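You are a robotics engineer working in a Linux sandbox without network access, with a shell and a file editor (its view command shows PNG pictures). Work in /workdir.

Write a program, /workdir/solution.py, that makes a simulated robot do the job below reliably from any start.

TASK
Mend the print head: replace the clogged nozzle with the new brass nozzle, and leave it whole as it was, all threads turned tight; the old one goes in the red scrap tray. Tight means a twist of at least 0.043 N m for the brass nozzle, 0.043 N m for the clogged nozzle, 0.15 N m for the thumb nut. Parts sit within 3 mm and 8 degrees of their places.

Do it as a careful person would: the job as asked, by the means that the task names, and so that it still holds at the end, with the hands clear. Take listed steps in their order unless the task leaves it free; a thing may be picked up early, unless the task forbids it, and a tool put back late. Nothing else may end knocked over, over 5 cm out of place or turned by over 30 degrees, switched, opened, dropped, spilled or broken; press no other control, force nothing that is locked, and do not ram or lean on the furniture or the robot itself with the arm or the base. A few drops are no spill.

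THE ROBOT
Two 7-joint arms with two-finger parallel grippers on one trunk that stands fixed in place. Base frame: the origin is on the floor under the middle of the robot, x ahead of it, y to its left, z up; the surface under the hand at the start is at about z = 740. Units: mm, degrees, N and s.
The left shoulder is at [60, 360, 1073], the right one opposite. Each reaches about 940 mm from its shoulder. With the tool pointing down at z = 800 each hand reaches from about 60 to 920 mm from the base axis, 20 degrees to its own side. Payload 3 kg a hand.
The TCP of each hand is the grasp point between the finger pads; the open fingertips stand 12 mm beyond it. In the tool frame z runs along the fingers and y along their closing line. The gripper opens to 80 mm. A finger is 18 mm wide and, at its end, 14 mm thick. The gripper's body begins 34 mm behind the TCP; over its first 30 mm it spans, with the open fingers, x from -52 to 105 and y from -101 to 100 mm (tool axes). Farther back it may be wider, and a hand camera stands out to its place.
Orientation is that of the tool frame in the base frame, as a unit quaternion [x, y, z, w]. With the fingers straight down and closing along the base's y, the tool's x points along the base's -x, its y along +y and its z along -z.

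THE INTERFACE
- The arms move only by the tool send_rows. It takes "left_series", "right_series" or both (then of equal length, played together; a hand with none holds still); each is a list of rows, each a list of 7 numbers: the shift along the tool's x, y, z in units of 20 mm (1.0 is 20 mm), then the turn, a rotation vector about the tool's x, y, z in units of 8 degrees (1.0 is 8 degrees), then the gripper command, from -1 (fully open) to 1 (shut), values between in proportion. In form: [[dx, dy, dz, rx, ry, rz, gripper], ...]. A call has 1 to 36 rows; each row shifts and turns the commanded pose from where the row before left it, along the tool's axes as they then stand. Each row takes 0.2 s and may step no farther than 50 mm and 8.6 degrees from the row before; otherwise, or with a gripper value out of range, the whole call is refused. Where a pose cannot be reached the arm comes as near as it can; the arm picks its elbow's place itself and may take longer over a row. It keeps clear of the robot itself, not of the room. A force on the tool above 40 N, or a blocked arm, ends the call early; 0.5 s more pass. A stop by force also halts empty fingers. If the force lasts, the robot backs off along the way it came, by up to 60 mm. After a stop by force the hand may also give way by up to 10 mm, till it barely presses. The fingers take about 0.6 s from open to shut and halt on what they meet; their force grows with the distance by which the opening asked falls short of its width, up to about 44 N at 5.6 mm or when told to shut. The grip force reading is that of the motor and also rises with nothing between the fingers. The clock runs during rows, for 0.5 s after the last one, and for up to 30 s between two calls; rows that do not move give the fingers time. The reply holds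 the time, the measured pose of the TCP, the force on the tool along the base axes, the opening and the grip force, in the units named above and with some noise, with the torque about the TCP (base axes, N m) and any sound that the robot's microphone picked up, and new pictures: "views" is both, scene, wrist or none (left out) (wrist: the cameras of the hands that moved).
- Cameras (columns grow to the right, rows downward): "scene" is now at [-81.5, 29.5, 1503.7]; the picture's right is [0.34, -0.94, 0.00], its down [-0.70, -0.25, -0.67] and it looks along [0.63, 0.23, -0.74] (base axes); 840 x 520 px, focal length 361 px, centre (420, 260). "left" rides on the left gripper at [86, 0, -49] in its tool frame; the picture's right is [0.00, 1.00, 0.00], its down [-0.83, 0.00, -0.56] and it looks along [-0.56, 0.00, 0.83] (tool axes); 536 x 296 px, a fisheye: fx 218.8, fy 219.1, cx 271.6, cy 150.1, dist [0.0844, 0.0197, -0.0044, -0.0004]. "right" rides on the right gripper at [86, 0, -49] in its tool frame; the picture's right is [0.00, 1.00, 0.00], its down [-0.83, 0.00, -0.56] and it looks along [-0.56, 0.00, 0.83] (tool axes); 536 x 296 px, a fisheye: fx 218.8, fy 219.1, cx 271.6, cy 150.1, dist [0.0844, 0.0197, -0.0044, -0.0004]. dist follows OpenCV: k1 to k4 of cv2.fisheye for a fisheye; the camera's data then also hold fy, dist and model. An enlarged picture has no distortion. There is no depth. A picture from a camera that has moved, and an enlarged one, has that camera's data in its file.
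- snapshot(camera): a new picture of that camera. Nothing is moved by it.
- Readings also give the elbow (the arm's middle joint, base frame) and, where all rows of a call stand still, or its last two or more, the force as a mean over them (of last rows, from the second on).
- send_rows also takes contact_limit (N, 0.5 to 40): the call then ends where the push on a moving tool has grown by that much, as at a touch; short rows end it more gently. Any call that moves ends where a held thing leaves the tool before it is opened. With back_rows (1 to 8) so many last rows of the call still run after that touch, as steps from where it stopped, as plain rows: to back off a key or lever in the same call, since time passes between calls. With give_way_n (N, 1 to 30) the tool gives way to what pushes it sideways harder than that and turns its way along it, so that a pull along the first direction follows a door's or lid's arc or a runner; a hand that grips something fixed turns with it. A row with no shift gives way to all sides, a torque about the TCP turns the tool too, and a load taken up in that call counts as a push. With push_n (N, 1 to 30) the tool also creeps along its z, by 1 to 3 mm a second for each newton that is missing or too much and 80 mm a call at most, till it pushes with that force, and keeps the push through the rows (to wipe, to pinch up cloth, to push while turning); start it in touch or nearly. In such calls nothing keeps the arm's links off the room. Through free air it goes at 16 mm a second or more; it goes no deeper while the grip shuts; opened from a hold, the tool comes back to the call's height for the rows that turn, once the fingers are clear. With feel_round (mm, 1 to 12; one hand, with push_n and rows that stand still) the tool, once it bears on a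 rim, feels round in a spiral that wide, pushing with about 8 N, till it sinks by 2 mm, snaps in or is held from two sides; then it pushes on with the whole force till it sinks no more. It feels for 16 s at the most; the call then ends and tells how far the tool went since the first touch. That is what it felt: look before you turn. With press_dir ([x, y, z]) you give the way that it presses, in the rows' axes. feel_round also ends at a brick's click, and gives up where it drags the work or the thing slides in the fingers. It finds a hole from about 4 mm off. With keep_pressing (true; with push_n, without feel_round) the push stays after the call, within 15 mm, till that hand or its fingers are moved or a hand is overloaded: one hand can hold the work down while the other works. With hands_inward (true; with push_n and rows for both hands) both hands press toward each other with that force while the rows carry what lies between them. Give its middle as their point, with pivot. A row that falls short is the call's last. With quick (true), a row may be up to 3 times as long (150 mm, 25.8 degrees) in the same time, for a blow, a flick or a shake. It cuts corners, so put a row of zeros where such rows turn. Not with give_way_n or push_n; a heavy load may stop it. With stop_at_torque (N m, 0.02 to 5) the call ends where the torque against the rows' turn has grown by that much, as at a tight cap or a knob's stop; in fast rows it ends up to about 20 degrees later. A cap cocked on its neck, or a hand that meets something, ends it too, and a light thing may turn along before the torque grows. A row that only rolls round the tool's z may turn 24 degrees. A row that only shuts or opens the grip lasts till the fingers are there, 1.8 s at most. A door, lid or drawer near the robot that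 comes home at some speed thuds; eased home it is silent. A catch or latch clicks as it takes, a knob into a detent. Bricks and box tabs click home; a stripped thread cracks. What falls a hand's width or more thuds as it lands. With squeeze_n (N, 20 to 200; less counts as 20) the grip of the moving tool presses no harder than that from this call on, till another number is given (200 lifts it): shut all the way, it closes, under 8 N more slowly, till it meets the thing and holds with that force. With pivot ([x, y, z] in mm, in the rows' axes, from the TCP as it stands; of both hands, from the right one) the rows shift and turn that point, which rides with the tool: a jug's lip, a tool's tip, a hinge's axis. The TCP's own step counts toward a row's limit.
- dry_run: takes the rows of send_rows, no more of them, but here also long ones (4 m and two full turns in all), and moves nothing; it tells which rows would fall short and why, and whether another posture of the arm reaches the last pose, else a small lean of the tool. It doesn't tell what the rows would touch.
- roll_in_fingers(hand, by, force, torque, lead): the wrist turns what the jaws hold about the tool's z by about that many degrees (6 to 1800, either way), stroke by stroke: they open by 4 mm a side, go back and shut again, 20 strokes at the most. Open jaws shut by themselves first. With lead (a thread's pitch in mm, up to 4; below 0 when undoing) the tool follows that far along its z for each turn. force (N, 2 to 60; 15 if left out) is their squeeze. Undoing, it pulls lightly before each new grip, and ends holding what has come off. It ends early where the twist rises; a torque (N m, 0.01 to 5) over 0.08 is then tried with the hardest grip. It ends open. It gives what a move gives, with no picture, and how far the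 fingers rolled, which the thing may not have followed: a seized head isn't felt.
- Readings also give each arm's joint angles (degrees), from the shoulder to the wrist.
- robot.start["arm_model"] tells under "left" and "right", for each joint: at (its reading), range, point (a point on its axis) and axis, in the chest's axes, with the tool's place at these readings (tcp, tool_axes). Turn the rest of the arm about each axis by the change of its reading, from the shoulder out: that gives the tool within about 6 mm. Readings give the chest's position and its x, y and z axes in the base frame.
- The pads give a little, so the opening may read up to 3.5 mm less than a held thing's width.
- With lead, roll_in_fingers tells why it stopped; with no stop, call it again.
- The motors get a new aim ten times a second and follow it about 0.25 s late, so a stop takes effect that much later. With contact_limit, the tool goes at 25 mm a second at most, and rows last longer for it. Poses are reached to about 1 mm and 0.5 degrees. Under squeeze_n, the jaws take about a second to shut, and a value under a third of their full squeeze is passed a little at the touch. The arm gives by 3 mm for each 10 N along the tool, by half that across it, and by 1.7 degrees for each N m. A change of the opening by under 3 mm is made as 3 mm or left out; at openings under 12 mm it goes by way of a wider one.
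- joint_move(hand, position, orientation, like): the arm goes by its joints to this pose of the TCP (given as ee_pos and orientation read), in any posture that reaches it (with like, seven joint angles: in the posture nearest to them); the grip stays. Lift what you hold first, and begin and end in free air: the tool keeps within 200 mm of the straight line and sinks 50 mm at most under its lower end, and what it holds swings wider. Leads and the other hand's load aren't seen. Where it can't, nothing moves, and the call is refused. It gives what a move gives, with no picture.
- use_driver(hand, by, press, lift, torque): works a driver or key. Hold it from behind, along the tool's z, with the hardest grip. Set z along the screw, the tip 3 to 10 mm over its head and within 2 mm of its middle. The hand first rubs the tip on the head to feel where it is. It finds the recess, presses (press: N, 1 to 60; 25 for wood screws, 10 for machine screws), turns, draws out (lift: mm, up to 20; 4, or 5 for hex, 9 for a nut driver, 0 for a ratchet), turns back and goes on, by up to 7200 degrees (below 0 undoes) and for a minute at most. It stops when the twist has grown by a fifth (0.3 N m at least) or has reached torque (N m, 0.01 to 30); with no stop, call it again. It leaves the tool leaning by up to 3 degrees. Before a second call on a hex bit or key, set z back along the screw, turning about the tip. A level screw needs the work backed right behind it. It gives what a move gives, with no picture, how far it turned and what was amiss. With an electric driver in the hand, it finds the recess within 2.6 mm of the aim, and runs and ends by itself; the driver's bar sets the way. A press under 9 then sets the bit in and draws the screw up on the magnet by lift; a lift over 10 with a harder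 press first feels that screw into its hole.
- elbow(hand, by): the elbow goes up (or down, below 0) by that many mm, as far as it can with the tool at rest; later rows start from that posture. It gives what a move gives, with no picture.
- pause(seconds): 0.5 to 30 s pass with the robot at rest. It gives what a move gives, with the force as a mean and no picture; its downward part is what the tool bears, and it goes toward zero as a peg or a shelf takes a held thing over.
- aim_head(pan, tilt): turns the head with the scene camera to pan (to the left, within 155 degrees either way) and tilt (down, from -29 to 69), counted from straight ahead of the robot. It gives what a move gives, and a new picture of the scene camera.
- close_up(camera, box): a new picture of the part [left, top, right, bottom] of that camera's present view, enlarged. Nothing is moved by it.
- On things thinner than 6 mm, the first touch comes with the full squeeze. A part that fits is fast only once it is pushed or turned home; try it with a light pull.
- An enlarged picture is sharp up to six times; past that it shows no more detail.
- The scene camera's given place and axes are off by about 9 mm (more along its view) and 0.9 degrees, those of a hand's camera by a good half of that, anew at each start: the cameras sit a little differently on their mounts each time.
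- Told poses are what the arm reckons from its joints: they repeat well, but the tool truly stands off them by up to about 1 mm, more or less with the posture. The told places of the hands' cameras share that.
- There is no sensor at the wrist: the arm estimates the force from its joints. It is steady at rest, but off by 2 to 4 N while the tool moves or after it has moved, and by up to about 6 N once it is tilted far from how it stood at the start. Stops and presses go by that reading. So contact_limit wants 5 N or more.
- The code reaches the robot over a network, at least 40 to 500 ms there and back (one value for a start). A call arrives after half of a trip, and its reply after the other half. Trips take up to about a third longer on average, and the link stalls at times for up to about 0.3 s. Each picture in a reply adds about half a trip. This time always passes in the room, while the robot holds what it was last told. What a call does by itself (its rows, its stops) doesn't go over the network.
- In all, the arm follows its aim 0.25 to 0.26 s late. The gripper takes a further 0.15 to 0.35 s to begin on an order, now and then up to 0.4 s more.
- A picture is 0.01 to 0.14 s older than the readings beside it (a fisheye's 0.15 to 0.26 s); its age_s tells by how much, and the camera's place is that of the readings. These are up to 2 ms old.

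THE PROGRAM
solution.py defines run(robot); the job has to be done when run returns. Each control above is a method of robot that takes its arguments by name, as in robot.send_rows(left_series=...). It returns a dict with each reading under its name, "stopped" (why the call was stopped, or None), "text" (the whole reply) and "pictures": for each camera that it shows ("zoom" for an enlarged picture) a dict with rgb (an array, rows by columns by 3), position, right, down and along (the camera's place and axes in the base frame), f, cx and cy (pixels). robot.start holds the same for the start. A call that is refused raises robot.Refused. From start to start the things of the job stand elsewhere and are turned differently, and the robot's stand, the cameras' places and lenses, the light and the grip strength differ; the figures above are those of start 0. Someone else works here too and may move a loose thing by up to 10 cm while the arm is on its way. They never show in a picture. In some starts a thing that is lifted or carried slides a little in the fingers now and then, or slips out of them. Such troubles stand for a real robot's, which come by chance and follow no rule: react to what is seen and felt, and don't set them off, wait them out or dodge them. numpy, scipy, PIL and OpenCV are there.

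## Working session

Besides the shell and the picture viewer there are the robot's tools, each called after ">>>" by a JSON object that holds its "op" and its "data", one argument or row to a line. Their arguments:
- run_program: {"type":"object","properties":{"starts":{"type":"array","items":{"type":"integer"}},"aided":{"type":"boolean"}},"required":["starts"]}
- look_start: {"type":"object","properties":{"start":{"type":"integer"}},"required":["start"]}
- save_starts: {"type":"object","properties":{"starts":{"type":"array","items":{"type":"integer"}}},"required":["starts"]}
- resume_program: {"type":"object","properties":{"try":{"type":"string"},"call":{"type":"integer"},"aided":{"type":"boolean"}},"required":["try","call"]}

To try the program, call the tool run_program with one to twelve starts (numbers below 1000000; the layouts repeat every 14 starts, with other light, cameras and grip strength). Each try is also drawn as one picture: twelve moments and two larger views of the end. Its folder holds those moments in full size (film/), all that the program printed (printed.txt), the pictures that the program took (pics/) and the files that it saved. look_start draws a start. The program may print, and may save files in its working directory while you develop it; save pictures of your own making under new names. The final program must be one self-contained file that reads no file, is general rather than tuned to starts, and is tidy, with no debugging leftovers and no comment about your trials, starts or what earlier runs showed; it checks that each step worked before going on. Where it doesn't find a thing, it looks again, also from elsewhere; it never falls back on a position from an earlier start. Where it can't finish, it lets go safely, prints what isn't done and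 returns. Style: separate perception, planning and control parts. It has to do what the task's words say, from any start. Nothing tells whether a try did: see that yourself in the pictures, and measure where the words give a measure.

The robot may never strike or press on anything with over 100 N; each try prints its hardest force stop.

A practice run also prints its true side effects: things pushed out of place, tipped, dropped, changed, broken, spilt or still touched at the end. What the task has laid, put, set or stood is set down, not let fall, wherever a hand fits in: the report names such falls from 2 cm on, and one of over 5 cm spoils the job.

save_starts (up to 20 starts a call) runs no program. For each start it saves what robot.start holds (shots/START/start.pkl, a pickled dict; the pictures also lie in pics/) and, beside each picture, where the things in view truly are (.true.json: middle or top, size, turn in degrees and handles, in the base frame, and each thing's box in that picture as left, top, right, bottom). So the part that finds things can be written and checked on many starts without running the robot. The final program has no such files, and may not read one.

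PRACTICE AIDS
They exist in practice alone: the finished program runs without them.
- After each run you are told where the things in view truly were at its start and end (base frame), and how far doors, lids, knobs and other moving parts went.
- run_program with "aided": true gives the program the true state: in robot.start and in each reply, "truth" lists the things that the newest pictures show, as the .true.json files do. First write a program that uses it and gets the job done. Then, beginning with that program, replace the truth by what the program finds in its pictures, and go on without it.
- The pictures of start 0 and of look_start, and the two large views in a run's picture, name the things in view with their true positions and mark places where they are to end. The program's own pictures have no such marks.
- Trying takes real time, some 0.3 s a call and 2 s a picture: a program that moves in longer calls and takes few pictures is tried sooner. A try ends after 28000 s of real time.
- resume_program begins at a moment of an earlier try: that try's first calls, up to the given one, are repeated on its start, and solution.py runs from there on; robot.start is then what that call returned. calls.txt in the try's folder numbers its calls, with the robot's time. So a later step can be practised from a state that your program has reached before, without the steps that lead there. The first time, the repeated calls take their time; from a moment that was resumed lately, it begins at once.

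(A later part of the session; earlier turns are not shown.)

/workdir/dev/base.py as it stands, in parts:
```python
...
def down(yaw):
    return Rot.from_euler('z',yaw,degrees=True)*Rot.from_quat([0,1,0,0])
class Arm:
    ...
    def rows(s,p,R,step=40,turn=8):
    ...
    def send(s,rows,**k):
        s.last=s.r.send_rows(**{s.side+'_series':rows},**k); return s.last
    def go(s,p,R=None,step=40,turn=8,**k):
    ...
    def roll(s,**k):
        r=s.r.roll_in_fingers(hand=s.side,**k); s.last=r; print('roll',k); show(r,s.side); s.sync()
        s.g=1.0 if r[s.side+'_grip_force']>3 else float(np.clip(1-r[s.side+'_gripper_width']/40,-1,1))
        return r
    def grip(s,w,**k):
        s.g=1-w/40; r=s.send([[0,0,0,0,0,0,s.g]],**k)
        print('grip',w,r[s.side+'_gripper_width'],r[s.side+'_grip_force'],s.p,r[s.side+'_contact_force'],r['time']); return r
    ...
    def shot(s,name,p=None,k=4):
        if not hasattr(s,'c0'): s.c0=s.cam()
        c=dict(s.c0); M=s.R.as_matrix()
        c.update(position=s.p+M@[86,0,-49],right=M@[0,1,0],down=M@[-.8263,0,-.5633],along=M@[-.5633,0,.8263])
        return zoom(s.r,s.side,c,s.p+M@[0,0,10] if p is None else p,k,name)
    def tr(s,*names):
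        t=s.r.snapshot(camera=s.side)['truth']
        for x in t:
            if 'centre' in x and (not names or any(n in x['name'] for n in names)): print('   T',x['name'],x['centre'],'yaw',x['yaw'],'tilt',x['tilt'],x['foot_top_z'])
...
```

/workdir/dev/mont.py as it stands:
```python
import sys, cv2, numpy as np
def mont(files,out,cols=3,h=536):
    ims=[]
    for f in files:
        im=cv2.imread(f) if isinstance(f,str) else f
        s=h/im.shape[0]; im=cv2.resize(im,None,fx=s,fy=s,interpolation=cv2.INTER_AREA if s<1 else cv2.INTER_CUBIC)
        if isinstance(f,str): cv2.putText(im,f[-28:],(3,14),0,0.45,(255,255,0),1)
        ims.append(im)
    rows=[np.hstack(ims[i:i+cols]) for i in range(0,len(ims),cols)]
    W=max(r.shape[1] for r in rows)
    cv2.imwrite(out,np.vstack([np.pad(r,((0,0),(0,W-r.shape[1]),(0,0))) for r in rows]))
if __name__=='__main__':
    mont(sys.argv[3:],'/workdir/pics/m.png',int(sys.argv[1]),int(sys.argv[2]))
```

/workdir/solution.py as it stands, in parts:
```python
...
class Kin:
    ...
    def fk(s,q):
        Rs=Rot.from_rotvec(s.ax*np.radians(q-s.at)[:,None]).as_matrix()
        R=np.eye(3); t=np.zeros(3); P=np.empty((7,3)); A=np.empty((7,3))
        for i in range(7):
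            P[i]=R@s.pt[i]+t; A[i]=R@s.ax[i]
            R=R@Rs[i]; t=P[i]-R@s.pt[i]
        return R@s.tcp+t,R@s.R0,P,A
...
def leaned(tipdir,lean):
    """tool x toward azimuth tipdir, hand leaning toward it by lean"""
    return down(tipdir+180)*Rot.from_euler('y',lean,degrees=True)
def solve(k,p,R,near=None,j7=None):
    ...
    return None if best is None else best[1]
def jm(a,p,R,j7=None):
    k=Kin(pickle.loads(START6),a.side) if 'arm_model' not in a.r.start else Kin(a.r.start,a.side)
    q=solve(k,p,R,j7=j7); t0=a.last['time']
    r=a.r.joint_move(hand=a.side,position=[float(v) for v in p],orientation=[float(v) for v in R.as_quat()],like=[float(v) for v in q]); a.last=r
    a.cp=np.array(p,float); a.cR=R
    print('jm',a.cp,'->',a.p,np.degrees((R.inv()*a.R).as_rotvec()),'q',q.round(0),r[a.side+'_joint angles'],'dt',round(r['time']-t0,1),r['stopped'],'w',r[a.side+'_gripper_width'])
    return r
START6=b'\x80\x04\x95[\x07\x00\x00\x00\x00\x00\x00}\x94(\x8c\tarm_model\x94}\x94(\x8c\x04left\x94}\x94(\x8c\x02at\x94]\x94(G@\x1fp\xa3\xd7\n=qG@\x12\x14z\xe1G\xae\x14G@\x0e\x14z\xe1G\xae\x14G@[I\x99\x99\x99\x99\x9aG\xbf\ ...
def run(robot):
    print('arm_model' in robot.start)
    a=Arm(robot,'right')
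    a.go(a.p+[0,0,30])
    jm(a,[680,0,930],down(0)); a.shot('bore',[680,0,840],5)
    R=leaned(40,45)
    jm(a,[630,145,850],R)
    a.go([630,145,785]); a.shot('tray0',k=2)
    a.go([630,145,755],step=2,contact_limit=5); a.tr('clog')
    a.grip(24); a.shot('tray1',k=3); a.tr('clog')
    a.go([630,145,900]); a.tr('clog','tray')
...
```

View /workdir/pics/m.png

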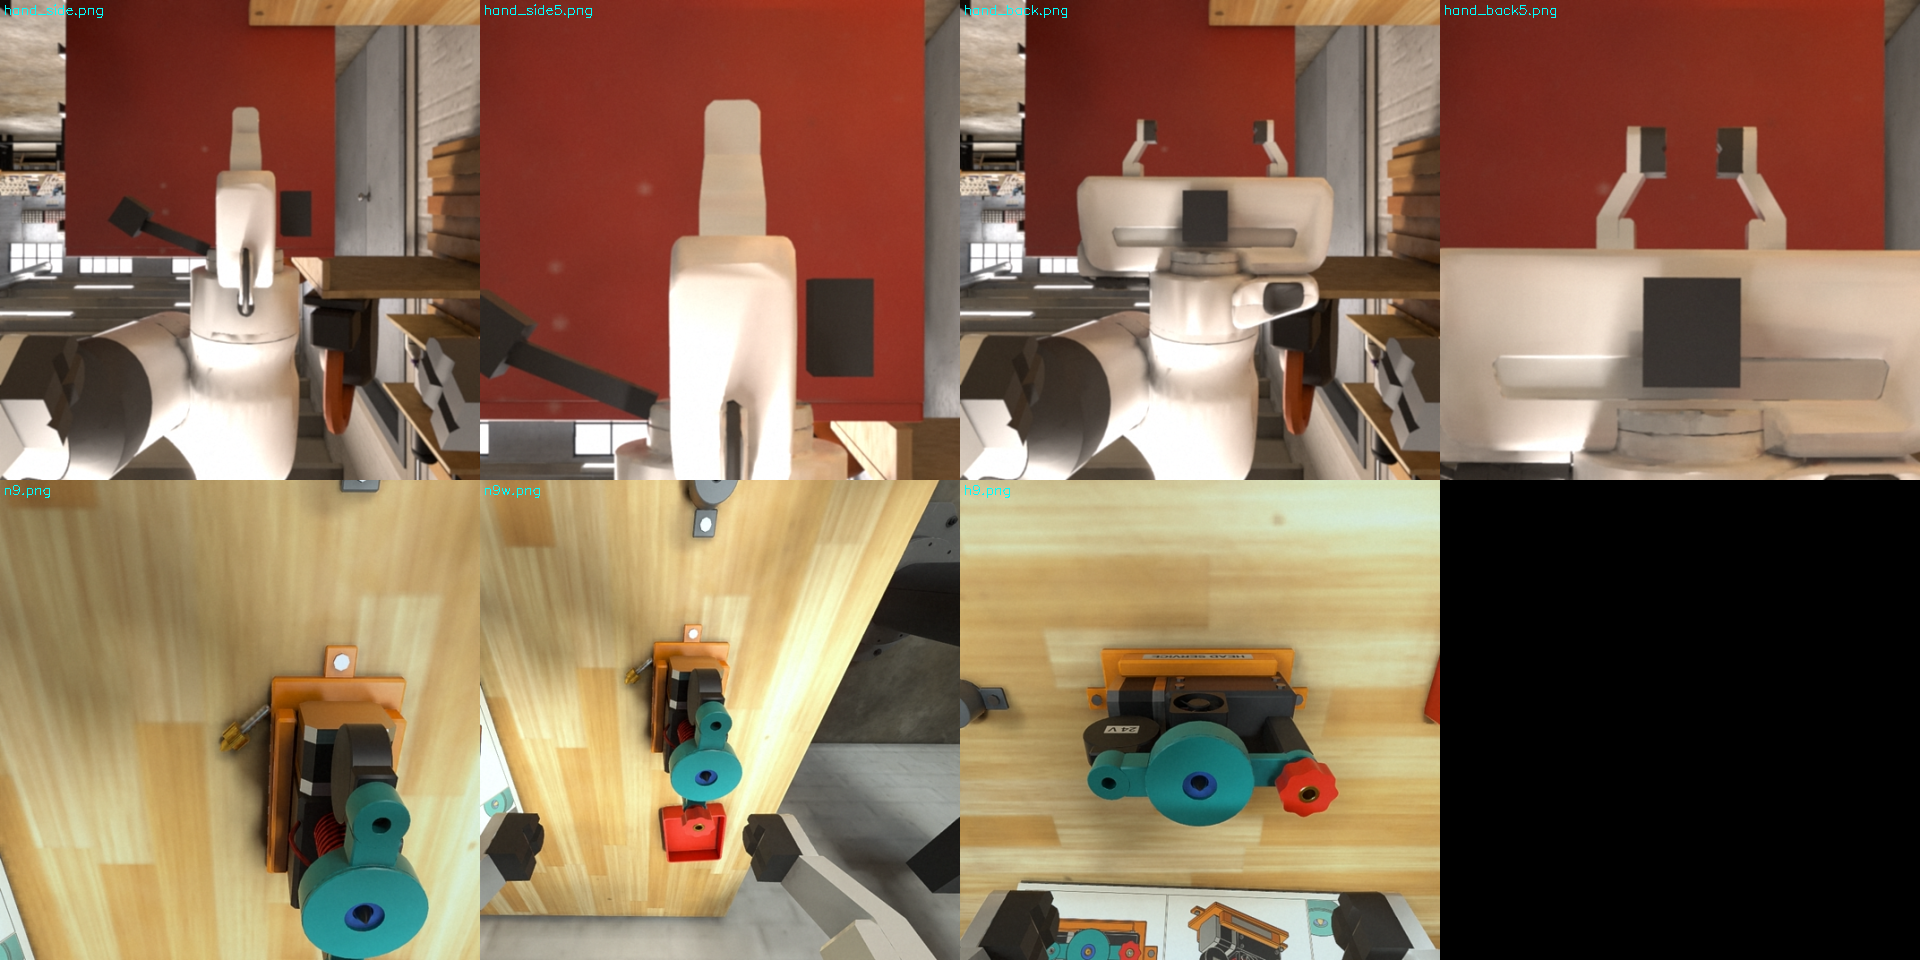

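```bash
cd /workdir; cat > dev/t2.py <<'EOF'
exec(open('dev/base.py').read()); exec(open('dev/kin0.py').read())
st=pickle.load(open('shots/6/start.pkl','rb'))
k=Kin(st,'right')
q0=np.array([28.0, 38.2, 2.8, 83.7, -2.0, 58.3, 31.1])
q=solve(k,[630,145,850],leaned(40,45)); print(q)
for t in np.linspace(0,1,9):
    p,R,P,A=k.fk(q0+(q-q0)*t); print(p.round(0),R[:,2].round(2))
EOF
python3 dev/t2.py
```

```text
[  31.17   49.76    3.65   85.02 -102.61   -2.66  -83.93]
[680.   0. 931.] [-0. -0. -1.]
[709.  -1. 926.] [ 0.18 -0.08 -0.98]
[731.   9. 925.] [ 0.36 -0.11 -0.93]
[743.  28. 925.] [ 0.51 -0.09 -0.86]
[744.  55. 922.] [ 0.62 -0.01 -0.79]
[732.  85. 913.] [ 0.68  0.1  -0.73]
[708. 113. 898.] [ 0.69  0.22 -0.69]
[673. 134. 877.] [ 0.64  0.35 -0.68]
[630. 145. 850.] [ 0.54  0.45 -0.71]
```

```bash
cd /workdir; python3 - <<'EOF'
s=open('dev/kin0.py').read()
i=s.index('def jm')
s=s[:i]+'''def jm(a,p,R,j7=None):
    k=Kin(a.r.start,a.side)
    q=solve(k,p,R,j7=j7); t0=a.last['time']
    try:
        r=a.r.joint_move(hand=a.side,position=[float(v) for v in p],orientation=[float(v) for v in R.as_quat()],like=[float(v) for v in q]); a.last=r
    except a.r.Refused as e:
        print('REFUSED',e,p,q)
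        q0=np.array(a.last[a.side+'_joint angles']); rows=[]; cp,cR=a.cp,a.cR
        for t in np.linspace(0,1,13)[1:]:
            pp,RR,_,_=k.fk(q0+(q-q0)*t)
            if t==1: pp,RR=np.array(p,float),R.as_matrix()
            rows+=a.rows(pp,Rot.from_matrix(RR)); a.cp,a.cR=pp,Rot.from_matrix(RR)
        d=a.r.dry_run(**{a.side+'_series':rows[:36]}); print(len(rows),{x:y for x,y in d.items() if x!='truth'})
        for i in range(0,len(rows),36): r=a.send(rows[i:i+36])
    a.cp=np.array(p,float); a.cR=R
    print('jm',a.cp,'->',a.p,np.degrees((R.inv()*a.R).as_rotvec()),'q',q.round(0),r[a.side+'_joint angles'],'dt',round(r['time']-t0,1),r['stopped'],'w',r[a.side+'_gripper_width'])
    return r
'''
open('dev/kin0.py','w').write(s)
EOF
cat dev/base.py dev/kin0.py dev/e7.py > solution.py
```

```text
(no output)
```

>>> {"op": "resume_program", "data": {
  "try": "007_start6",
  "call": 135,
  "aided": true
}}

```text
start 6: the program ran to its end; ended at 488 s after 47 calls; force stops 1, the hardest at 40 N; side effects: none; picture: runs/010_start6/film.png
truly, at the start (base frame, mm): fan duct middle [680.0, 3.0, 846.0], turned -90.0 degrees; brass nozzle middle [614.0, -118.0, 746.0], turned -22.0 degrees; silicone sock middle [680.0, 0.0, 840.0], turned -90.0 degrees; thumb nut middle [680.0, 48.0, 852.0], turned -90.0 degrees; red scrap tray top [638.0, 150.0, 744.0], turned 29.0 degrees; red scrap tray middle [638.0, 150.0, 751.0], turned 29.0 degrees
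truly, at the end (base frame, mm): fan duct middle [540.0, -127.0, 748.0], turned -90.0 degrees; brass nozzle middle [680.0, 0.0, 841.0], turned 174.0 degrees; silicone sock middle [559.0, 59.0, 752.0], turned -103.0 degrees; thumb nut middle [560.0, -21.0, 748.0], turned 167.0 degrees; clogged nozzle middle [614.0, 100.0, 755.0], turned 5.0 degrees; red scrap tray top [637.0, 150.0, 744.0], turned 29.0 degrees; red scrap tray middle [637.0, 150.0, 751.0], turned 29.0 degrees; leaflet middle [1028.0, -26.0, 873.0], turned -108.0 degrees
.1 0.2 0.4] [0. 0. 0.] F [1.0, -1.2, 0.1] w 23.8 j7 62.3 t 466.0 None
grip 0 11.6 45.6 [ 606.6 -115.   755.3] [1.0, -1.2, 0.1] 467.4
   T brass nozzle [614.0, -119.0, 747.0] yaw 67.0 tilt 90 [740.0, 754.0]
[-6.34  0.   10.05]
go [ 606.6 -115.   905.3] -> [ 606.9 -115.5  905. ] err [ 0.3 -0.5 -0.3] [ 0.11 -0.02 -0.01] F [2.2, -0.3, -0.3] w 11.3 j7 57.3 t 469.3 None
   T brass nozzle [614.0, -119.0, 897.0] yaw 67.0 tilt 90 [890.0, 904.0]
jm [620.   0. 920.] -> [620.    0.  920.4] [ 0.06  0.07 -0.06] q [  41.   29.    3.  118. -117.   64.  -30.] [42.3, 29.3, 1.7, 117.7, -116.8, 63.1, -30.0] dt 5.4 None w 11.3
   T brass nozzle [628.0, -2.0, 912.0] yaw 174.0 tilt 0 [894.0, 931.0]
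go [671.34   1.53 881.49] -> [671.2   1.4 881.3] err [-0.14 -0.13 -0.19] [ 0.06  0.07 -0.06] F [0.5, 2.2, 1.4] w 11.3 j7 -29.5 t 475.8 None
go [671.34   1.53 869.49] -> [670.9   1.9 869.7] err [-0.44  0.37  0.21] [-0.01  0.07  0.03] F [0.3, -0.1, 2.7] w 11.3 j7 -28.9 t 476.6 None
   T brass nozzle [679.0, -1.0, 861.0] yaw 174.0 tilt 0 [843.0, 880.0]
go [671.34   1.53 844.49] -> [671.7   1.8 851. ] err [0.36 0.27 6.51] [-0.01  0.07  0.03] F [1.4, 1.8, 4.7] w 11.3 j7 -27.8 t 480.0 stopped in row 12 (right hand): the force on the tool changed by as much as was asked; the commanded pose now lies on the row's line, as far along as the tool got
   | time: 480.0 | ee_pos: [671.7, 1.8, 851.0] | orientation: [0.763, -0.067, 0.641, 0.056] | contact_force: [1.4, 1.8, 4.7] | wrist_torque: [-0.19, -0.15, -0.08] | gripper_width: 11.3 | grip_force: 45.1 | stops so far: 1, the hardest at 40 N | stopped in row 12 (right hand): the force on the tool changed by as much as was asked; the commanded pose now lies on the row's line, as far along as the tool got
   T brass nozzle [680.0, 0.0, 843.0] yaw 174.0 tilt 0 [824.0, 861.0]
grip 26 26.4 0.1 [670.6   1.7 851.1] [1.4, 1.8, 3.5] 481.7
   T brass nozzle [680.0, 0.0, 841.0] yaw 174.0 tilt 0 [823.0, 860.0]
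go [641.5    6.83 861.31] -> [641.    6.3 861.7] err [-0.5  -0.53  0.39] [0. 0. 0.] F [1.8, 1.7, 2.3] w 26.4 j7 -27.2 t 483.1 None
go [641.    6.3 921.7] -> [640.5   6.2 921.8] err [-0.5 -0.1  0.1] [ 0.07 -0.08 -0.09] F [1.0, 1.0, 1.3] w 26.4 j7 -31.8 t 484.1 None
   T brass nozzle [680.0, 0.0, 841.0] yaw 174.0 tilt 0 [823.0, 860.0]
jm [680.   0. 920.] -> [679.9   0.3 919.9] [-0.11  0.11  0.11] q [27. 39.  4. 84. -3. 57. 32.] [26.0, 38.9, 5.3, 84.3, -3.8, 57.0, 32.3] dt 3.6 None w 26.4
   T brass nozzle [680.0, 0.0, 841.0] yaw 174.0 tilt 0 [823.0, 860.0]
```

```bash
cd /workdir/runs/010_start6; grep -v '^   |' printed.txt | cut -c1-410 | head -32; tail -2 calls.txt; rm ../../pics/m.png;  python3 ../../dev/mont.py 4 450 bore.png tray?.png pick?.png ins?.png
```

```text
True
go [679.8   1.3 924.2] -> [679.7   0.6 923.8] err [-0.1 -0.7 -0.4] [-0.04 -0.16 -0.  ] F [1.3, -0.5, 1.0] w 11.9 j7 -193.6 t 434.7 None
jm [680.   0. 930.] -> [680.   -0.4 929.6] [ 0.11  0.11 -0.11] q [27. 38.  4. 84. -3. 58. 32.] [28.0, 38.2, 2.7, 83.9, -2.0, 58.2, 31.1] dt 6.2 None w 11.9
REFUSED it found no way there; nothing moved [630, 145, 850] [  31.14   49.75    3.69   85.03 -102.66   -2.64  -83.9 ]
36 {'stopped': None, 'text': 'every row is in reach', 'every row is in reach': '', 'pictures': {}}
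jm [630. 145. 850.] -> [630.1 144.3 849.5] [ 0.08 -0.06 -0.09] q [  31.   50.    4.   85. -103.   -3.  -84.] [38.9, 50.5, -6.7, 82.6, -104.3, -7.8, -75.8] dt 8.6 None w 11.9
go [630. 145. 785.] -> [628.2 146.9 810.8] err [-1.8  1.9 25.8] [-1.14  0.03 -0.09] F [0.1, 0.9, 1.6] w 11.9 j7 -69.4 t 450.6 stopped in row 2 (right hand): the force on the tool passed its limit at 40 N (the readings are from after the stop); the commanded pose is now the measured one
go [630. 145. 755.] -> [629.5 145.7 810.6] err [-0.5  0.7 55.6] [ 1.3  -0.18  0.19] F [-0.8, -0.5, 1.1] w 11.9 j7 -69.3 t 451.8 stopped in row 1 (right hand): the force on the tool changed by as much as was asked; the commanded pose now lies on the row's line, as far along as the tool got
   T clogged nozzle [639.0, 153.0, 798.0] yaw -60.0 tilt 45 [779.0, 816.0]
grip 24 23.8 0.1 [629.6 145.7 810.7] [0.2, -0.2, 0.7] 453.1
   T clogged nozzle [614.0, 100.0, 755.0] yaw 5.0 tilt 124 [737.0, 773.0]
go [630. 145. 900.] -> [629.8 144.9 899.7] err [-0.2 -0.1 -0.3] [-0.04  0.02  0.1 ] F [-0.3, -0.1, 0.4] w 23.8 j7 -107.7 t 454.8 None
   T clogged nozzle [614.0, 100.0, 755.0] yaw 5.0 tilt 124 [737.0, 773.0]
   T red scrap tray [637.0, 150.0, 751.0] yaw 29.0 tilt 0 [740.0, 762.0]
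jm [ 608. -116.  850.] -> [ 608.2 -115.6  849.9] [ 0.16  0.03 -0.03] q [ 25.  26.  -0. 121. -16.  27.  60.] [26.4, 25.6, -1.9, 121.1, -14.5, 27.3, 59.4] dt 5.0 None w 23.8
go [ 606.93 -115.14  767.9 ] -> [ 607.1 -115.7  768. ] err [ 0.17 -0.56  0.1 ] [ 0.16  0.03 -0.03] F [0.0, 0.4, 1.2] w 23.8 j7 61.9 t 461.4 None
go [ 606.93 -115.14  747.9 ] -> [ 606.5 -115.2  754.2] err [-0.43 -0.06  6.3 ] [ 0.15  0.03 -0.14] F [1.5, -1.2, 1.9] w 23.8 j7 62.3 t 465.2 stopped in row 16 (right hand): the force on the tool changed by as much as was asked; the commanded pose now lies on the row's line, as far along as the tool got
go [ 606.5 -115.2  754.9] -> [ 606.6 -115.   755.3] err [0.1 0.2 0.4] [0. 0. 0.] F [1.0, -1.2, 0.1] w 23.8 j7 62.3 t 466.0 None
grip 0 11.6 45.6 [ 606.6 -115.   755.3] [1.0, -1.2, 0.1] 467.4
   T brass nozzle [614.0, -119.0, 747.0] yaw 67.0 tilt 90 [740.0, 754.0]
[-6.34  0.   10.05]
go [ 606.6 -115.   905.3] -> [ 606.9 -115.5  905. ] err [ 0.3 -0.5 -0.3] [ 0.11 -0.02 -0.01] F [2.2, -0.3, -0.3] w 11.3 j7 57.3 t 469.3 None
   T brass nozzle [614.0, -119.0, 897.0] yaw 67.0 tilt 90 [890.0, 904.0]
jm [620.   0. 920.] -> [620.    0.  920.4] [ 0.06  0.07 -0.06] q [  41.   29.    3.  118. -117.   64.  -30.] [42.3, 29.3, 1.7, 117.7, -116.8, 63.1, -30.0] dt 5.4 None w 11.3
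   T brass nozzle [628.0, -2.0, 912.0] yaw 174.0 tilt 0 [894.0, 931.0]
go [671.34   1.53 881.49] -> [671.2   1.4 881.3] err [-0.14 -0.13 -0.19] [ 0.06  0.07 -0.06] F [0.5, 2.2, 1.4] w 11.3 j7 -29.5 t 475.8 None
go [671.34   1.53 869.49] -> [670.9   1.9 869.7] err [-0.44  0.37  0.21] [-0.01  0.07  0.03] F [0.3, -0.1, 2.7] w 11.3 j7 -28.9 t 476.6 None
   T brass nozzle [679.0, -1.0, 861.0] yaw 174.0 tilt 0 [843.0, 880.0]
go [671.34   1.53 844.49] -> [671.7   1.8 851. ] err [0.36 0.27 6.51] [-0.01  0.07  0.03] F [1.4, 1.8, 4.7] w 11.3 j7 -27.8 t 480.0 stopped in row 12 (right hand): the force on the tool changed by as much as was asked; the commanded pose now lies on the row's line, as far along as the tool got
   T brass nozzle [680.0, 0.0, 843.0] yaw 174.0 tilt 0 [824.0, 861.0]
grip 26 26.4 0.1 [670.6   1.7 851.1] [1.4, 1.8, 3.5] 481.7
   T brass nozzle [680.0, 0.0, 841.0] yaw 174.0 tilt 0 [823.0, 860.0]
180 487.8 s close_up
181 488.2 s snapshot
```

View /workdir/pics/m.png

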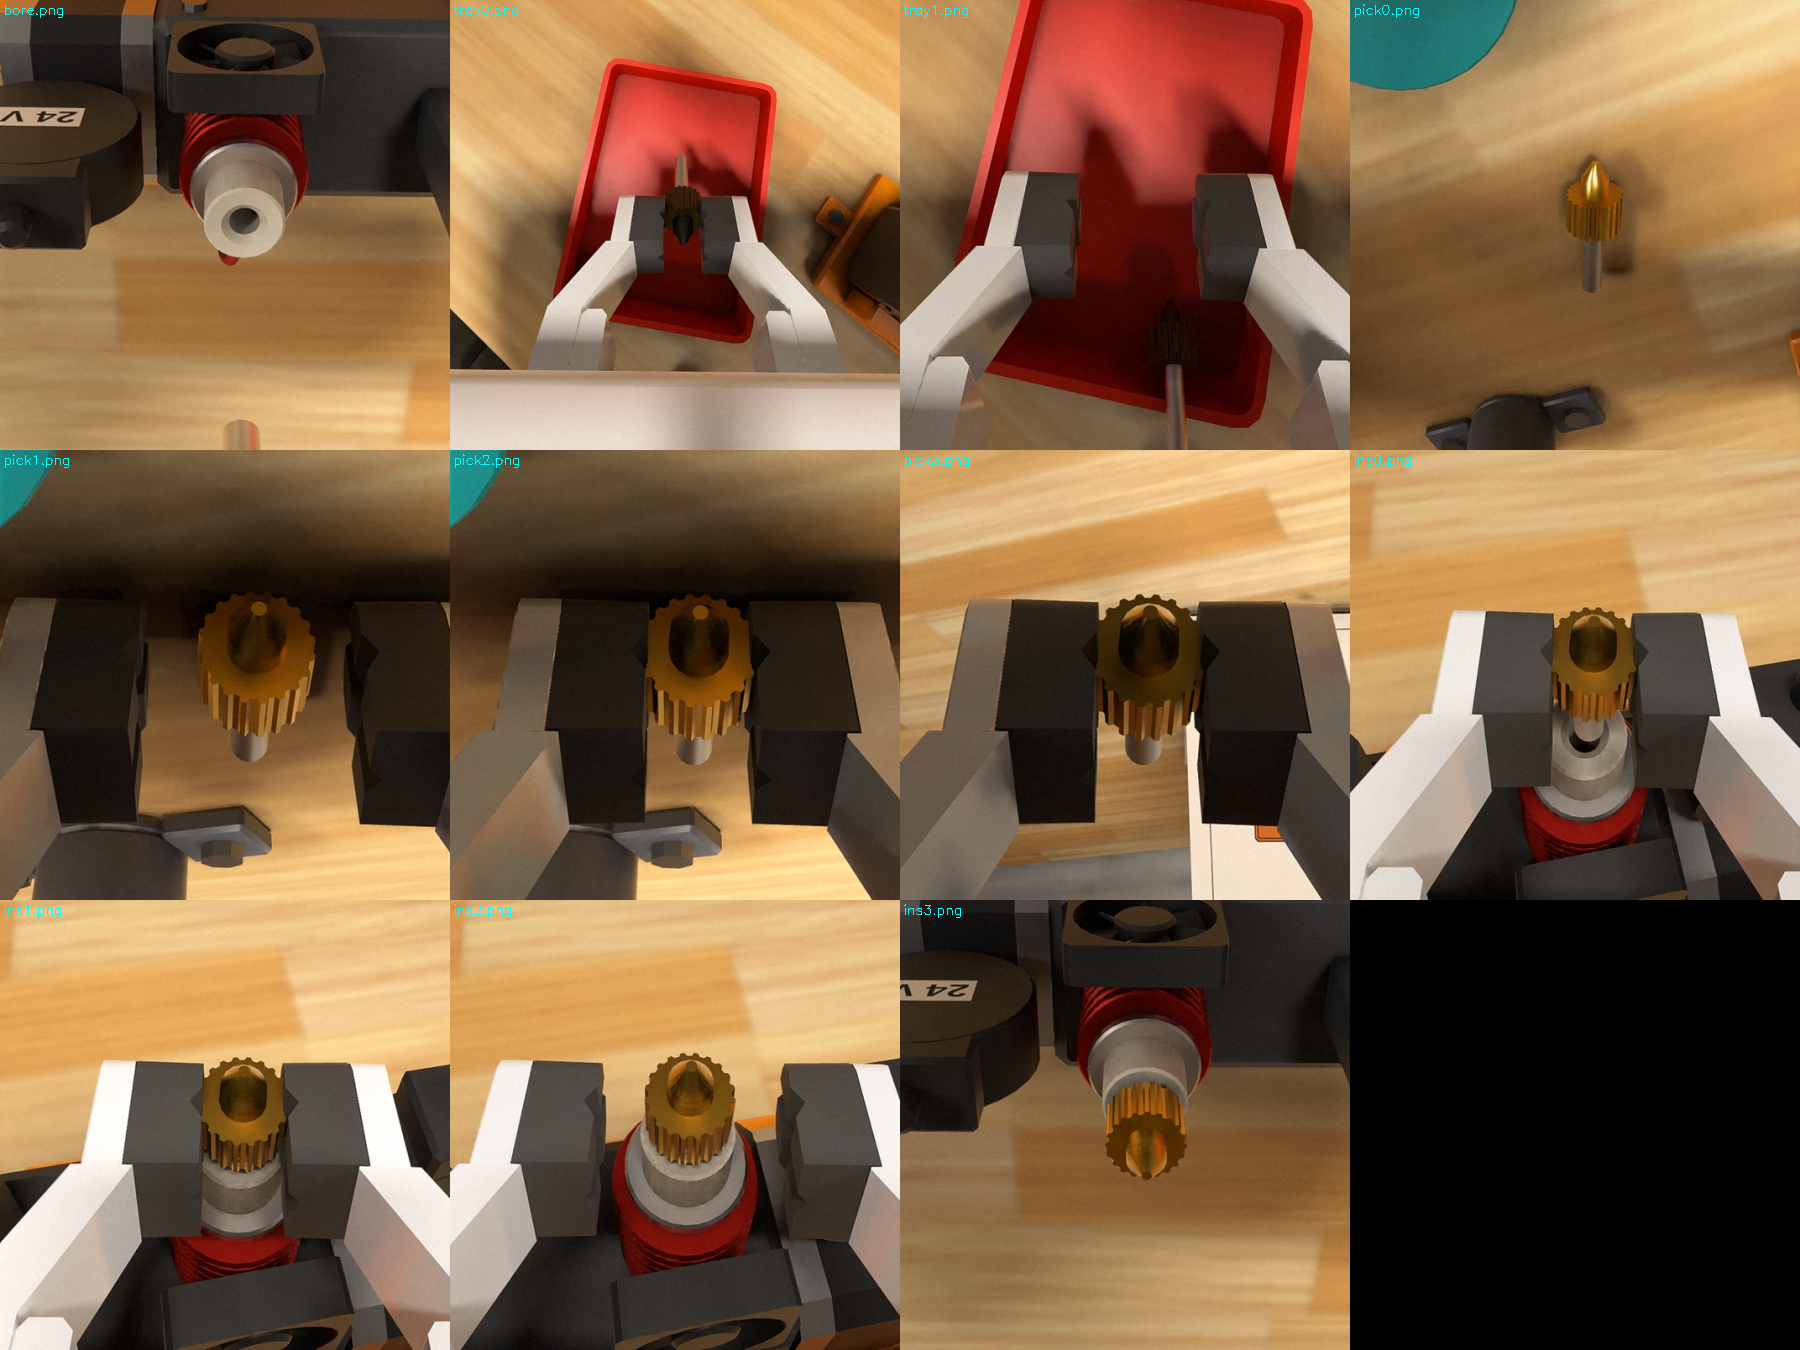

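```bash
cd /workdir; cat > dev/e8.py <<'EOF'
def run(robot):
    a=Arm(robot,'right')
    jm(a,[680,0,920],down(150),j7=-120)
    a.grip(24)
    a.go([680,0,857.5],step=5,contact_limit=8); a.shot('a1',k=5)
    for i in range(4):
        r=a.roll(by=1800,force=15,lead=0.8,torque=0.06); a.tr('brass')
        if r['stopped']: break
    print(r['text']); print(repr(r['stopped']))
    a.shot('a2',k=5)
    r=a.roll(by=90,force=15,lead=0.8,torque=0.07); a.tr('brass')
    a.go(a.p+[0,0,50])
    jm(a,[559,59,900],down(90)); a.grip(40)
    a.go([559,59,790]); a.go([559,59,761.5],step=5,contact_limit=8); a.grip(0,squeeze_n=20)
    a.go([559,59,900]); a.go([680,0,900]); a.go([680,0,882]); a.shot('a3',k=4); a.tr('sock')
    a.go([680,0,845],step=2,contact_limit=6); a.tr('sock'); a.shot('a4',k=4)
    a.grip(40); a.go([680,0,900]); a.tr('sock'); a.grip(70)
    a.go([540,-130,900]); a.go([540,-130,780]); a.go([540,-130,756],step=5,contact_limit=8); a.grip(0,squeeze_n=20)
    a.go([540,-130,900]); a.go([680,0,900]); a.go([680,0,874]); a.shot('a5',k=2.5); a.tr('duct')
    a.go([680,0,848],step=2,contact_limit=6); a.tr('duct'); a.shot('a6',k=2.5)
    a.grip(70); a.go([680,0,900]); a.tr('duct'); a.grip(40)
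    a.go([560,-21,900]); a.go([560,-21,790]); a.go([560,-21,762.5],step=5,contact_limit=8); a.grip(0,squeeze_n=20)
    a.go([560,-21,900]); jm(a,[680,48,900],down(200),j7=-150); a.go([680,48,882]); a.shot('a7',k=4); a.tr('nut')
    a.go([680,48,862],step=1,contact_limit=5); a.tr('nut'); a.shot('a8',k=4)
    for i in range(5):
        r=a.roll(by=1800,force=20,lead=0.8,torque=0.2); a.tr('nut')
        if r['stopped']: break
    a.shot('a9',k=4)
    r=a.roll(by=90,force=20,lead=0.8,torque=0.25); a.tr('nut')
    a.go(a.p+[0,0,50])
EOF
cat dev/base.py dev/kin0.py dev/e8.py > solution.py
```

```text
(no output)
```

>>> {"op": "resume_program", "data": {
  "try": "010_start6",
  "call": 181,
  "aided": true
}}

```text
start 6: the program ran to its end; ended at 688 s after 65 calls; force stops 2, the hardest at 40 N; side effects: none; picture: runs/011_start6/film.png
truly, at the start (base frame, mm): fan duct middle [680.0, 3.0, 846.0], turned -90.0 degrees; brass nozzle middle [614.0, -118.0, 746.0], turned -22.0 degrees; silicone sock middle [680.0, 0.0, 840.0], turned -90.0 degrees; thumb nut middle [680.0, 48.0, 852.0], turned -90.0 degrees; red scrap tray top [638.0, 150.0, 744.0], turned 29.0 degrees; red scrap tray middle [638.0, 150.0, 751.0], turned 29.0 degrees
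truly, at the end (base frame, mm): fan duct middle [681.0, 3.0, 846.0], turned -90.0 degrees; brass nozzle middle [680.0, 0.0, 839.0], turned 180.0 degrees; silicone sock middle [680.0, 0.0, 840.0], turned -102.0 degrees; thumb nut middle [560.0, -21.0, 748.0], turned 167.0 degrees; clogged nozzle middle [612.0, 120.0, 751.0], turned -47.0 degrees; red scrap tray top [637.0, 150.0, 744.0], turned 29.0 degrees; red scrap tray middle [637.0, 150.0, 751.0], turned 29.0 degrees; leaflet middle [1028.0, -26.0, 873.0], turned -108.0 degrees
 3 (right hand): the force on the tool changed by as much as was asked; the commanded pose now lies on the row's line, as far along as the tool got
grip 0 0.0 1.7 [559.1 -19.8 813. ] [-2.3, -0.9, 3.2] 671.3
go [560. -21. 900.] -> [560.5 -20.4 899.7] err [ 0.5  0.6 -0.3] [-0.65  0.33 -0.16] F [0.8, -0.8, 0.5] w 0.0 j7 -51.0 t 672.5 None
jm [680.  48. 900.] -> [679.7  48.  899.5] [-0.07 -0.25  0.08] q [  28.   46.    8.   76.   -7.   59. -163.] [26.2, 46.2, 10.0, 75.3, -8.4, 59.6, -162.4] dt 3.4 None w 0.0
go [680.  48. 882.] -> [680.5  48.3 882.3] err [0.5 0.3 0.3] [-0.07 -0.25  0.08] F [1.5, 0.0, 0.0] w 0.0 j7 -162.2 t 676.8 None
   T thumb nut [560.0, -21.0, 748.0] yaw 167.0 tilt 0 [740.0, 757.0]
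go [680.  48. 862.] -> [680.4  47.9 865.9] err [ 0.4 -0.1  3.9] [-0.07 -0.25  0.19] F [1.9, 0.0, 2.0] w 0.0 j7 -162.0 t 681.8 stopped in row 20 (right hand): the force on the tool changed by as much as was asked; the commanded pose now lies on the row's line, as far along as the tool got
   | time: 681.8 | ee_pos: [680.4, 47.9, 865.9] | orientation: [0.985, 0.172, -0.002, 0.001] | contact_force: [1.9, 0.0, 2.0] | wrist_torque: [0.0, 0.24, 0.08] | gripper_width: 0.0 | grip_force: 1.9 | stops so far: 2, the hardest at 40 N | stopped in row 20 (right hand): the force on the tool changed by as much as was asked; the commanded pose now lies on the row's line, as far along as the tool got
   T thumb nut [560.0, -21.0, 748.0] yaw 167.0 tilt 0 [740.0, 757.0]
roll {'by': 1800, 'force': 20, 'lead': 0.8, 'torque': 0.2}
   | time: 684.2 | ee_pos: [680.4, 48.0, 865.9] | orientation: [0.985, 0.172, -0.002, 0.001] | contact_force: [2.0, 0.0, 1.7] | wrist_torque: [0.03, 0.24, 0.1] | gripper_width: 0.0 | grip_force: 1.9 | stops so far: 2, the hardest at 40 N | fingers rolled: 0.0 | strokes: 0 | stopped: the jaws are shut, and hold nothing
   T thumb nut [560.0, -21.0, 748.0] yaw 167.0 tilt 0 [740.0, 757.0]
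roll {'by': 90, 'force': 20, 'lead': 0.8, 'torque': 0.25}
   | time: 686.8 | ee_pos: [680.4, 48.0, 865.9] | orientation: [0.985, 0.172, -0.002, 0.001] | contact_force: [2.0, 0.1, 1.7] | wrist_torque: [0.01, 0.25, 0.11] | gripper_width: 0.0 | grip_force: 1.8 | stops so far: 2, the hardest at 40 N | fingers rolled: 0.0 | strokes: 0 | stopped: the jaws are shut, and hold nothing
   T thumb nut [560.0, -21.0, 748.0] yaw 167.0 tilt 0 [740.0, 757.0]
go [680.4  48.  915.9] -> [680.   48.1 915.1] err [-0.4  0.1 -0.8] [-0.02  0.11 -0.11] F [1.0, -1.1, -0.2] w 0.0 j7 -162.1 t 688.1 None
```

```bash
cd /workdir/runs/011_start6; cat printed.txt | grep -vE '^(left|right_|chest|head|go .*None$)' | sed 's/| ee_pos/| p/; s/orientation: [^|]*| //; s/stops so far[^|]*| //; s/; the commanded pose now lies.*//' | cut -c1-410; tail -2 calls.txt; rm ../../pics/m.png;  python3 ../../dev/mont.py 5 380 a?.png
```

```text
jm [680.   0. 920.] -> [679.8  -0.3 920.5] [0.17 0.19 0.13] q [  25.   39.    7.   84.   -5.   57. -117.] [23.5, 38.9, 8.6, 84.6, -6.5, 56.9, -116.2] dt 4.3 None w 26.4
grip 24 23.5 0.1 [679.8  -0.3 920.6] [0.9, -0.4, 0.3] 494.9
roll {'by': 1800, 'force': 15, 'lead': 0.8, 'torque': 0.06}
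   | time: 560.4 | p: [680.1, 0.9, 857.0] | contact_force: [2.0, -1.2, 1.4] | wrist_torque: [0.13, 0.21, -0.05] | gripper_width: 20.9 | grip_force: 0.2 | fingers rolled: 961.0 | strokes: 8
   T brass nozzle [680.0, 0.0, 840.0] yaw -62.0 tilt 0 [821.0, 858.0]
roll {'by': 1800, 'force': 15, 'lead': 0.8, 'torque': 0.06}
   | time: 606.9 | p: [679.9, 0.2, 856.6] | contact_force: [1.4, -1.7, 1.6] | wrist_torque: [0.14, 0.24, -0.04] | gripper_width: 19.7 | grip_force: 0.1 | fingers rolled: 480.0 | strokes: 5 | stopped: the twist at the wrist rose to the torque asked for
   T brass nozzle [680.0, 0.0, 839.0] yaw -180.0 tilt 0 [820.0, 857.0]
time: 606.9
stops so far: 1, the hardest at 40 N
fingers rolled: 480.0
strokes: 5
stopped: the twist at the wrist rose to the torque asked for
'the twist at the wrist rose to the torque asked for'
roll {'by': 90, 'force': 15, 'lead': 0.8, 'torque': 0.07}
   | time: 620.3 | p: [679.9, 0.5, 856.8] | contact_force: [1.2, -0.9, 0.3] | wrist_torque: [0.15, 0.18, 0.01] | gripper_width: 19.7 | grip_force: 0.1 | fingers rolled: 16.0 | strokes: 2 | stopped: the twist at the wrist rose to the torque asked for
   T brass nozzle [680.0, 0.0, 839.0] yaw 180.0 tilt 0 [820.0, 857.0]
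jm [559.  59. 900.] -> [559.1  59.  900.2] [ 0.08 -0.08  0.16] q [ 32.  30.   8. 104.  -6.  47. -46.] [30.3, 29.6, 10.7, 103.8, -7.2, 47.1, -45.4] dt 2.8 None w 19.7
grip 40 39.7 0.1 [559.2  59.  900.2] [2.0, -1.3, 2.0] 625.4
grip 0 15.4 16.8 [559.   58.7 760.9] [2.0, -0.6, 0.0] 630.8
   T silicone sock [680.0, 0.0, 873.0] yaw -101.0 tilt 0 [861.0, 885.0]
go [680.   0. 845.] -> [680.1   0.3 850.4] err [0.1 0.3 5.4] [ 0.08 -0.08 -0.  ] F [1.6, -0.5, 2.8] w 21.8 j7 -55.9 t 639.1 stopped in row 18 (right hand): the force on the tool changed by as much as was asked
   | time: 639.1 | p: [680.1, 0.3, 850.4] | contact_force: [1.6, -0.5, 2.8] | wrist_torque: [0.1, 0.14, -0.08] | gripper_width: 21.8 | grip_force: 22.6 | stopped in row 18 (right hand): the force on the tool changed by as much as was asked
   T silicone sock [680.0, 0.0, 841.0] yaw -101.0 tilt 0 [829.0, 853.0]
grip 40 39.7 0.0 [680.2   0.2 850.4] [1.5, -0.4, 2.6] 640.6
   T silicone sock [680.0, 0.0, 841.0] yaw -101.0 tilt 0 [829.0, 853.0]
grip 70 69.6 0.1 [680.1   0.2 900.2] [1.4, 0.4, 0.5] 642.9
grip 0 49.3 16.9 [ 539.9 -130.3  755.9] [1.0, -0.7, 1.9] 650.0
   T fan duct [679.0, 3.0, 866.0] yaw -90.0 tilt 0 [858.0, 874.0]
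go [680.   0. 848.] -> [680.3  -0.8 854.4] err [ 0.3 -0.8  6.4] [-0. -0. -0.] F [0.3, -1.3, 1.8] w 49.3 j7 -55.6 t 658.2 stopped in row 13 (right hand): the force on the tool changed by as much as was asked
   | time: 658.2 | p: [680.3, -0.8, 854.4] | contact_force: [0.3, -1.3, 1.8] | wrist_torque: [0.16, 0.0, 0.03] | gripper_width: 49.3 | grip_force: 17.3 | stopped in row 13 (right hand): the force on the tool changed by as much as was asked
   T fan duct [680.0, 3.0, 847.0] yaw -90.0 tilt 0 [838.0, 855.0]
grip 70 70.5 0.0 [680.4   0.2 854.7] [0.3, -1.4, 0.7] 660.5
   T fan duct [680.0, 3.0, 847.0] yaw -90.0 tilt 0 [839.0, 855.0]
grip 40 39.4 0.0 [680.4   1.  899.7] [0.7, -1.2, -0.4] 664.7
go [560. -21. 790.] -> [558.8 -19.2 813.8] err [-1.2  1.8 23.8] [-0.08 -0.08  0.16] F [0.9, -1.0, 0.9] w 39.4 j7 -49.1 t 667.4 stopped in row 3 (right hand): the force on the tool passed its limit at 40 N (the readings are from after the stop); the commanded pose is now the measured one
   | time: 667.4 | p: [558.8, -19.2, 813.8] | contact_force: [0.9, -1.0, 0.9] | wrist_torque: [0.11, 0.11, -0.01] | gripper_width: 39.4 | grip_force: 0.0 | heard: snap | stopped in row 3 (right hand): the force on the tool passed its limit at 40 N (the readings are from after the stop); the commanded pose is now the measured one
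go [560.  -21.  762.5] -> [559.2 -19.7 812.8] err [-0.8  1.3 50.3] [ 0.49 -0.16  0.16] F [-0.9, -1.5, 2.4] w 39.4 j7 -48.8 t 668.5 stopped in row 3 (right hand): the force on the tool changed by as much as was asked
   | time: 668.5 | p: [559.2, -19.7, 812.8] | contact_force: [-0.9, -1.5, 2.4] | wrist_torque: [0.06, -0.11, -0.1] | gripper_width: 39.4 | grip_force: 0.0 | stopped in row 3 (right hand): the force on the tool changed by as much as was asked
grip 0 0.0 1.7 [559.1 -19.8 813. ] [-2.3, -0.9, 3.2] 671.3
jm [680.  48. 900.] -> [679.7  48.  899.5] [-0.07 -0.25  0.08] q [  28.   46.    8.   76.   -7.   59. -163.] [26.2, 46.2, 10.0, 75.3, -8.4, 59.6, -162.4] dt 3.4 None w 0.0
   T thumb nut [560.0, -21.0, 748.0] yaw 167.0 tilt 0 [740.0, 757.0]
go [680.  48. 862.] -> [680.4  47.9 865.9] err [ 0.4 -0.1  3.9] [-0.07 -0.25  0.19] F [1.9, 0.0, 2.0] w 0.0 j7 -162.0 t 681.8 stopped in row 20 (right hand): the force on the tool changed by as much as was asked
   | time: 681.8 | p: [680.4, 47.9, 865.9] | contact_force: [1.9, 0.0, 2.0] | wrist_torque: [0.0, 0.24, 0.08] | gripper_width: 0.0 | grip_force: 1.9 | stopped in row 20 (right hand): the force on the tool changed by as much as was asked
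   T thumb nut [560.0, -21.0, 748.0] yaw 167.0 tilt 0 [740.0, 757.0]
roll {'by': 1800, 'force': 20, 'lead': 0.8, 'torque': 0.2}
   | time: 684.2 | p: [680.4, 48.0, 865.9] | contact_force: [2.0, 0.0, 1.7] | wrist_torque: [0.03, 0.24, 0.1] | gripper_width: 0.0 | grip_force: 1.9 | fingers rolled: 0.0 | strokes: 0 | stopped: the jaws are shut, and hold nothing
   T thumb nut [560.0, -21.0, 748.0] yaw 167.0 tilt 0 [740.0, 757.0]
roll {'by': 90, 'force': 20, 'lead': 0.8, 'torque': 0.25}
   | time: 686.8 | p: [680.4, 48.0, 865.9] | contact_force: [2.0, 0.1, 1.7] | wrist_torque: [0.01, 0.25, 0.11] | gripper_width: 0.0 | grip_force: 1.8 | fingers rolled: 0.0 | strokes: 0 | stopped: the jaws are shut, and hold nothing
   T thumb nut [560.0, -21.0, 748.0] yaw 167.0 tilt 0 [740.0, 757.0]
245 686.9 s snapshot
246 688.1 s send_rows
```

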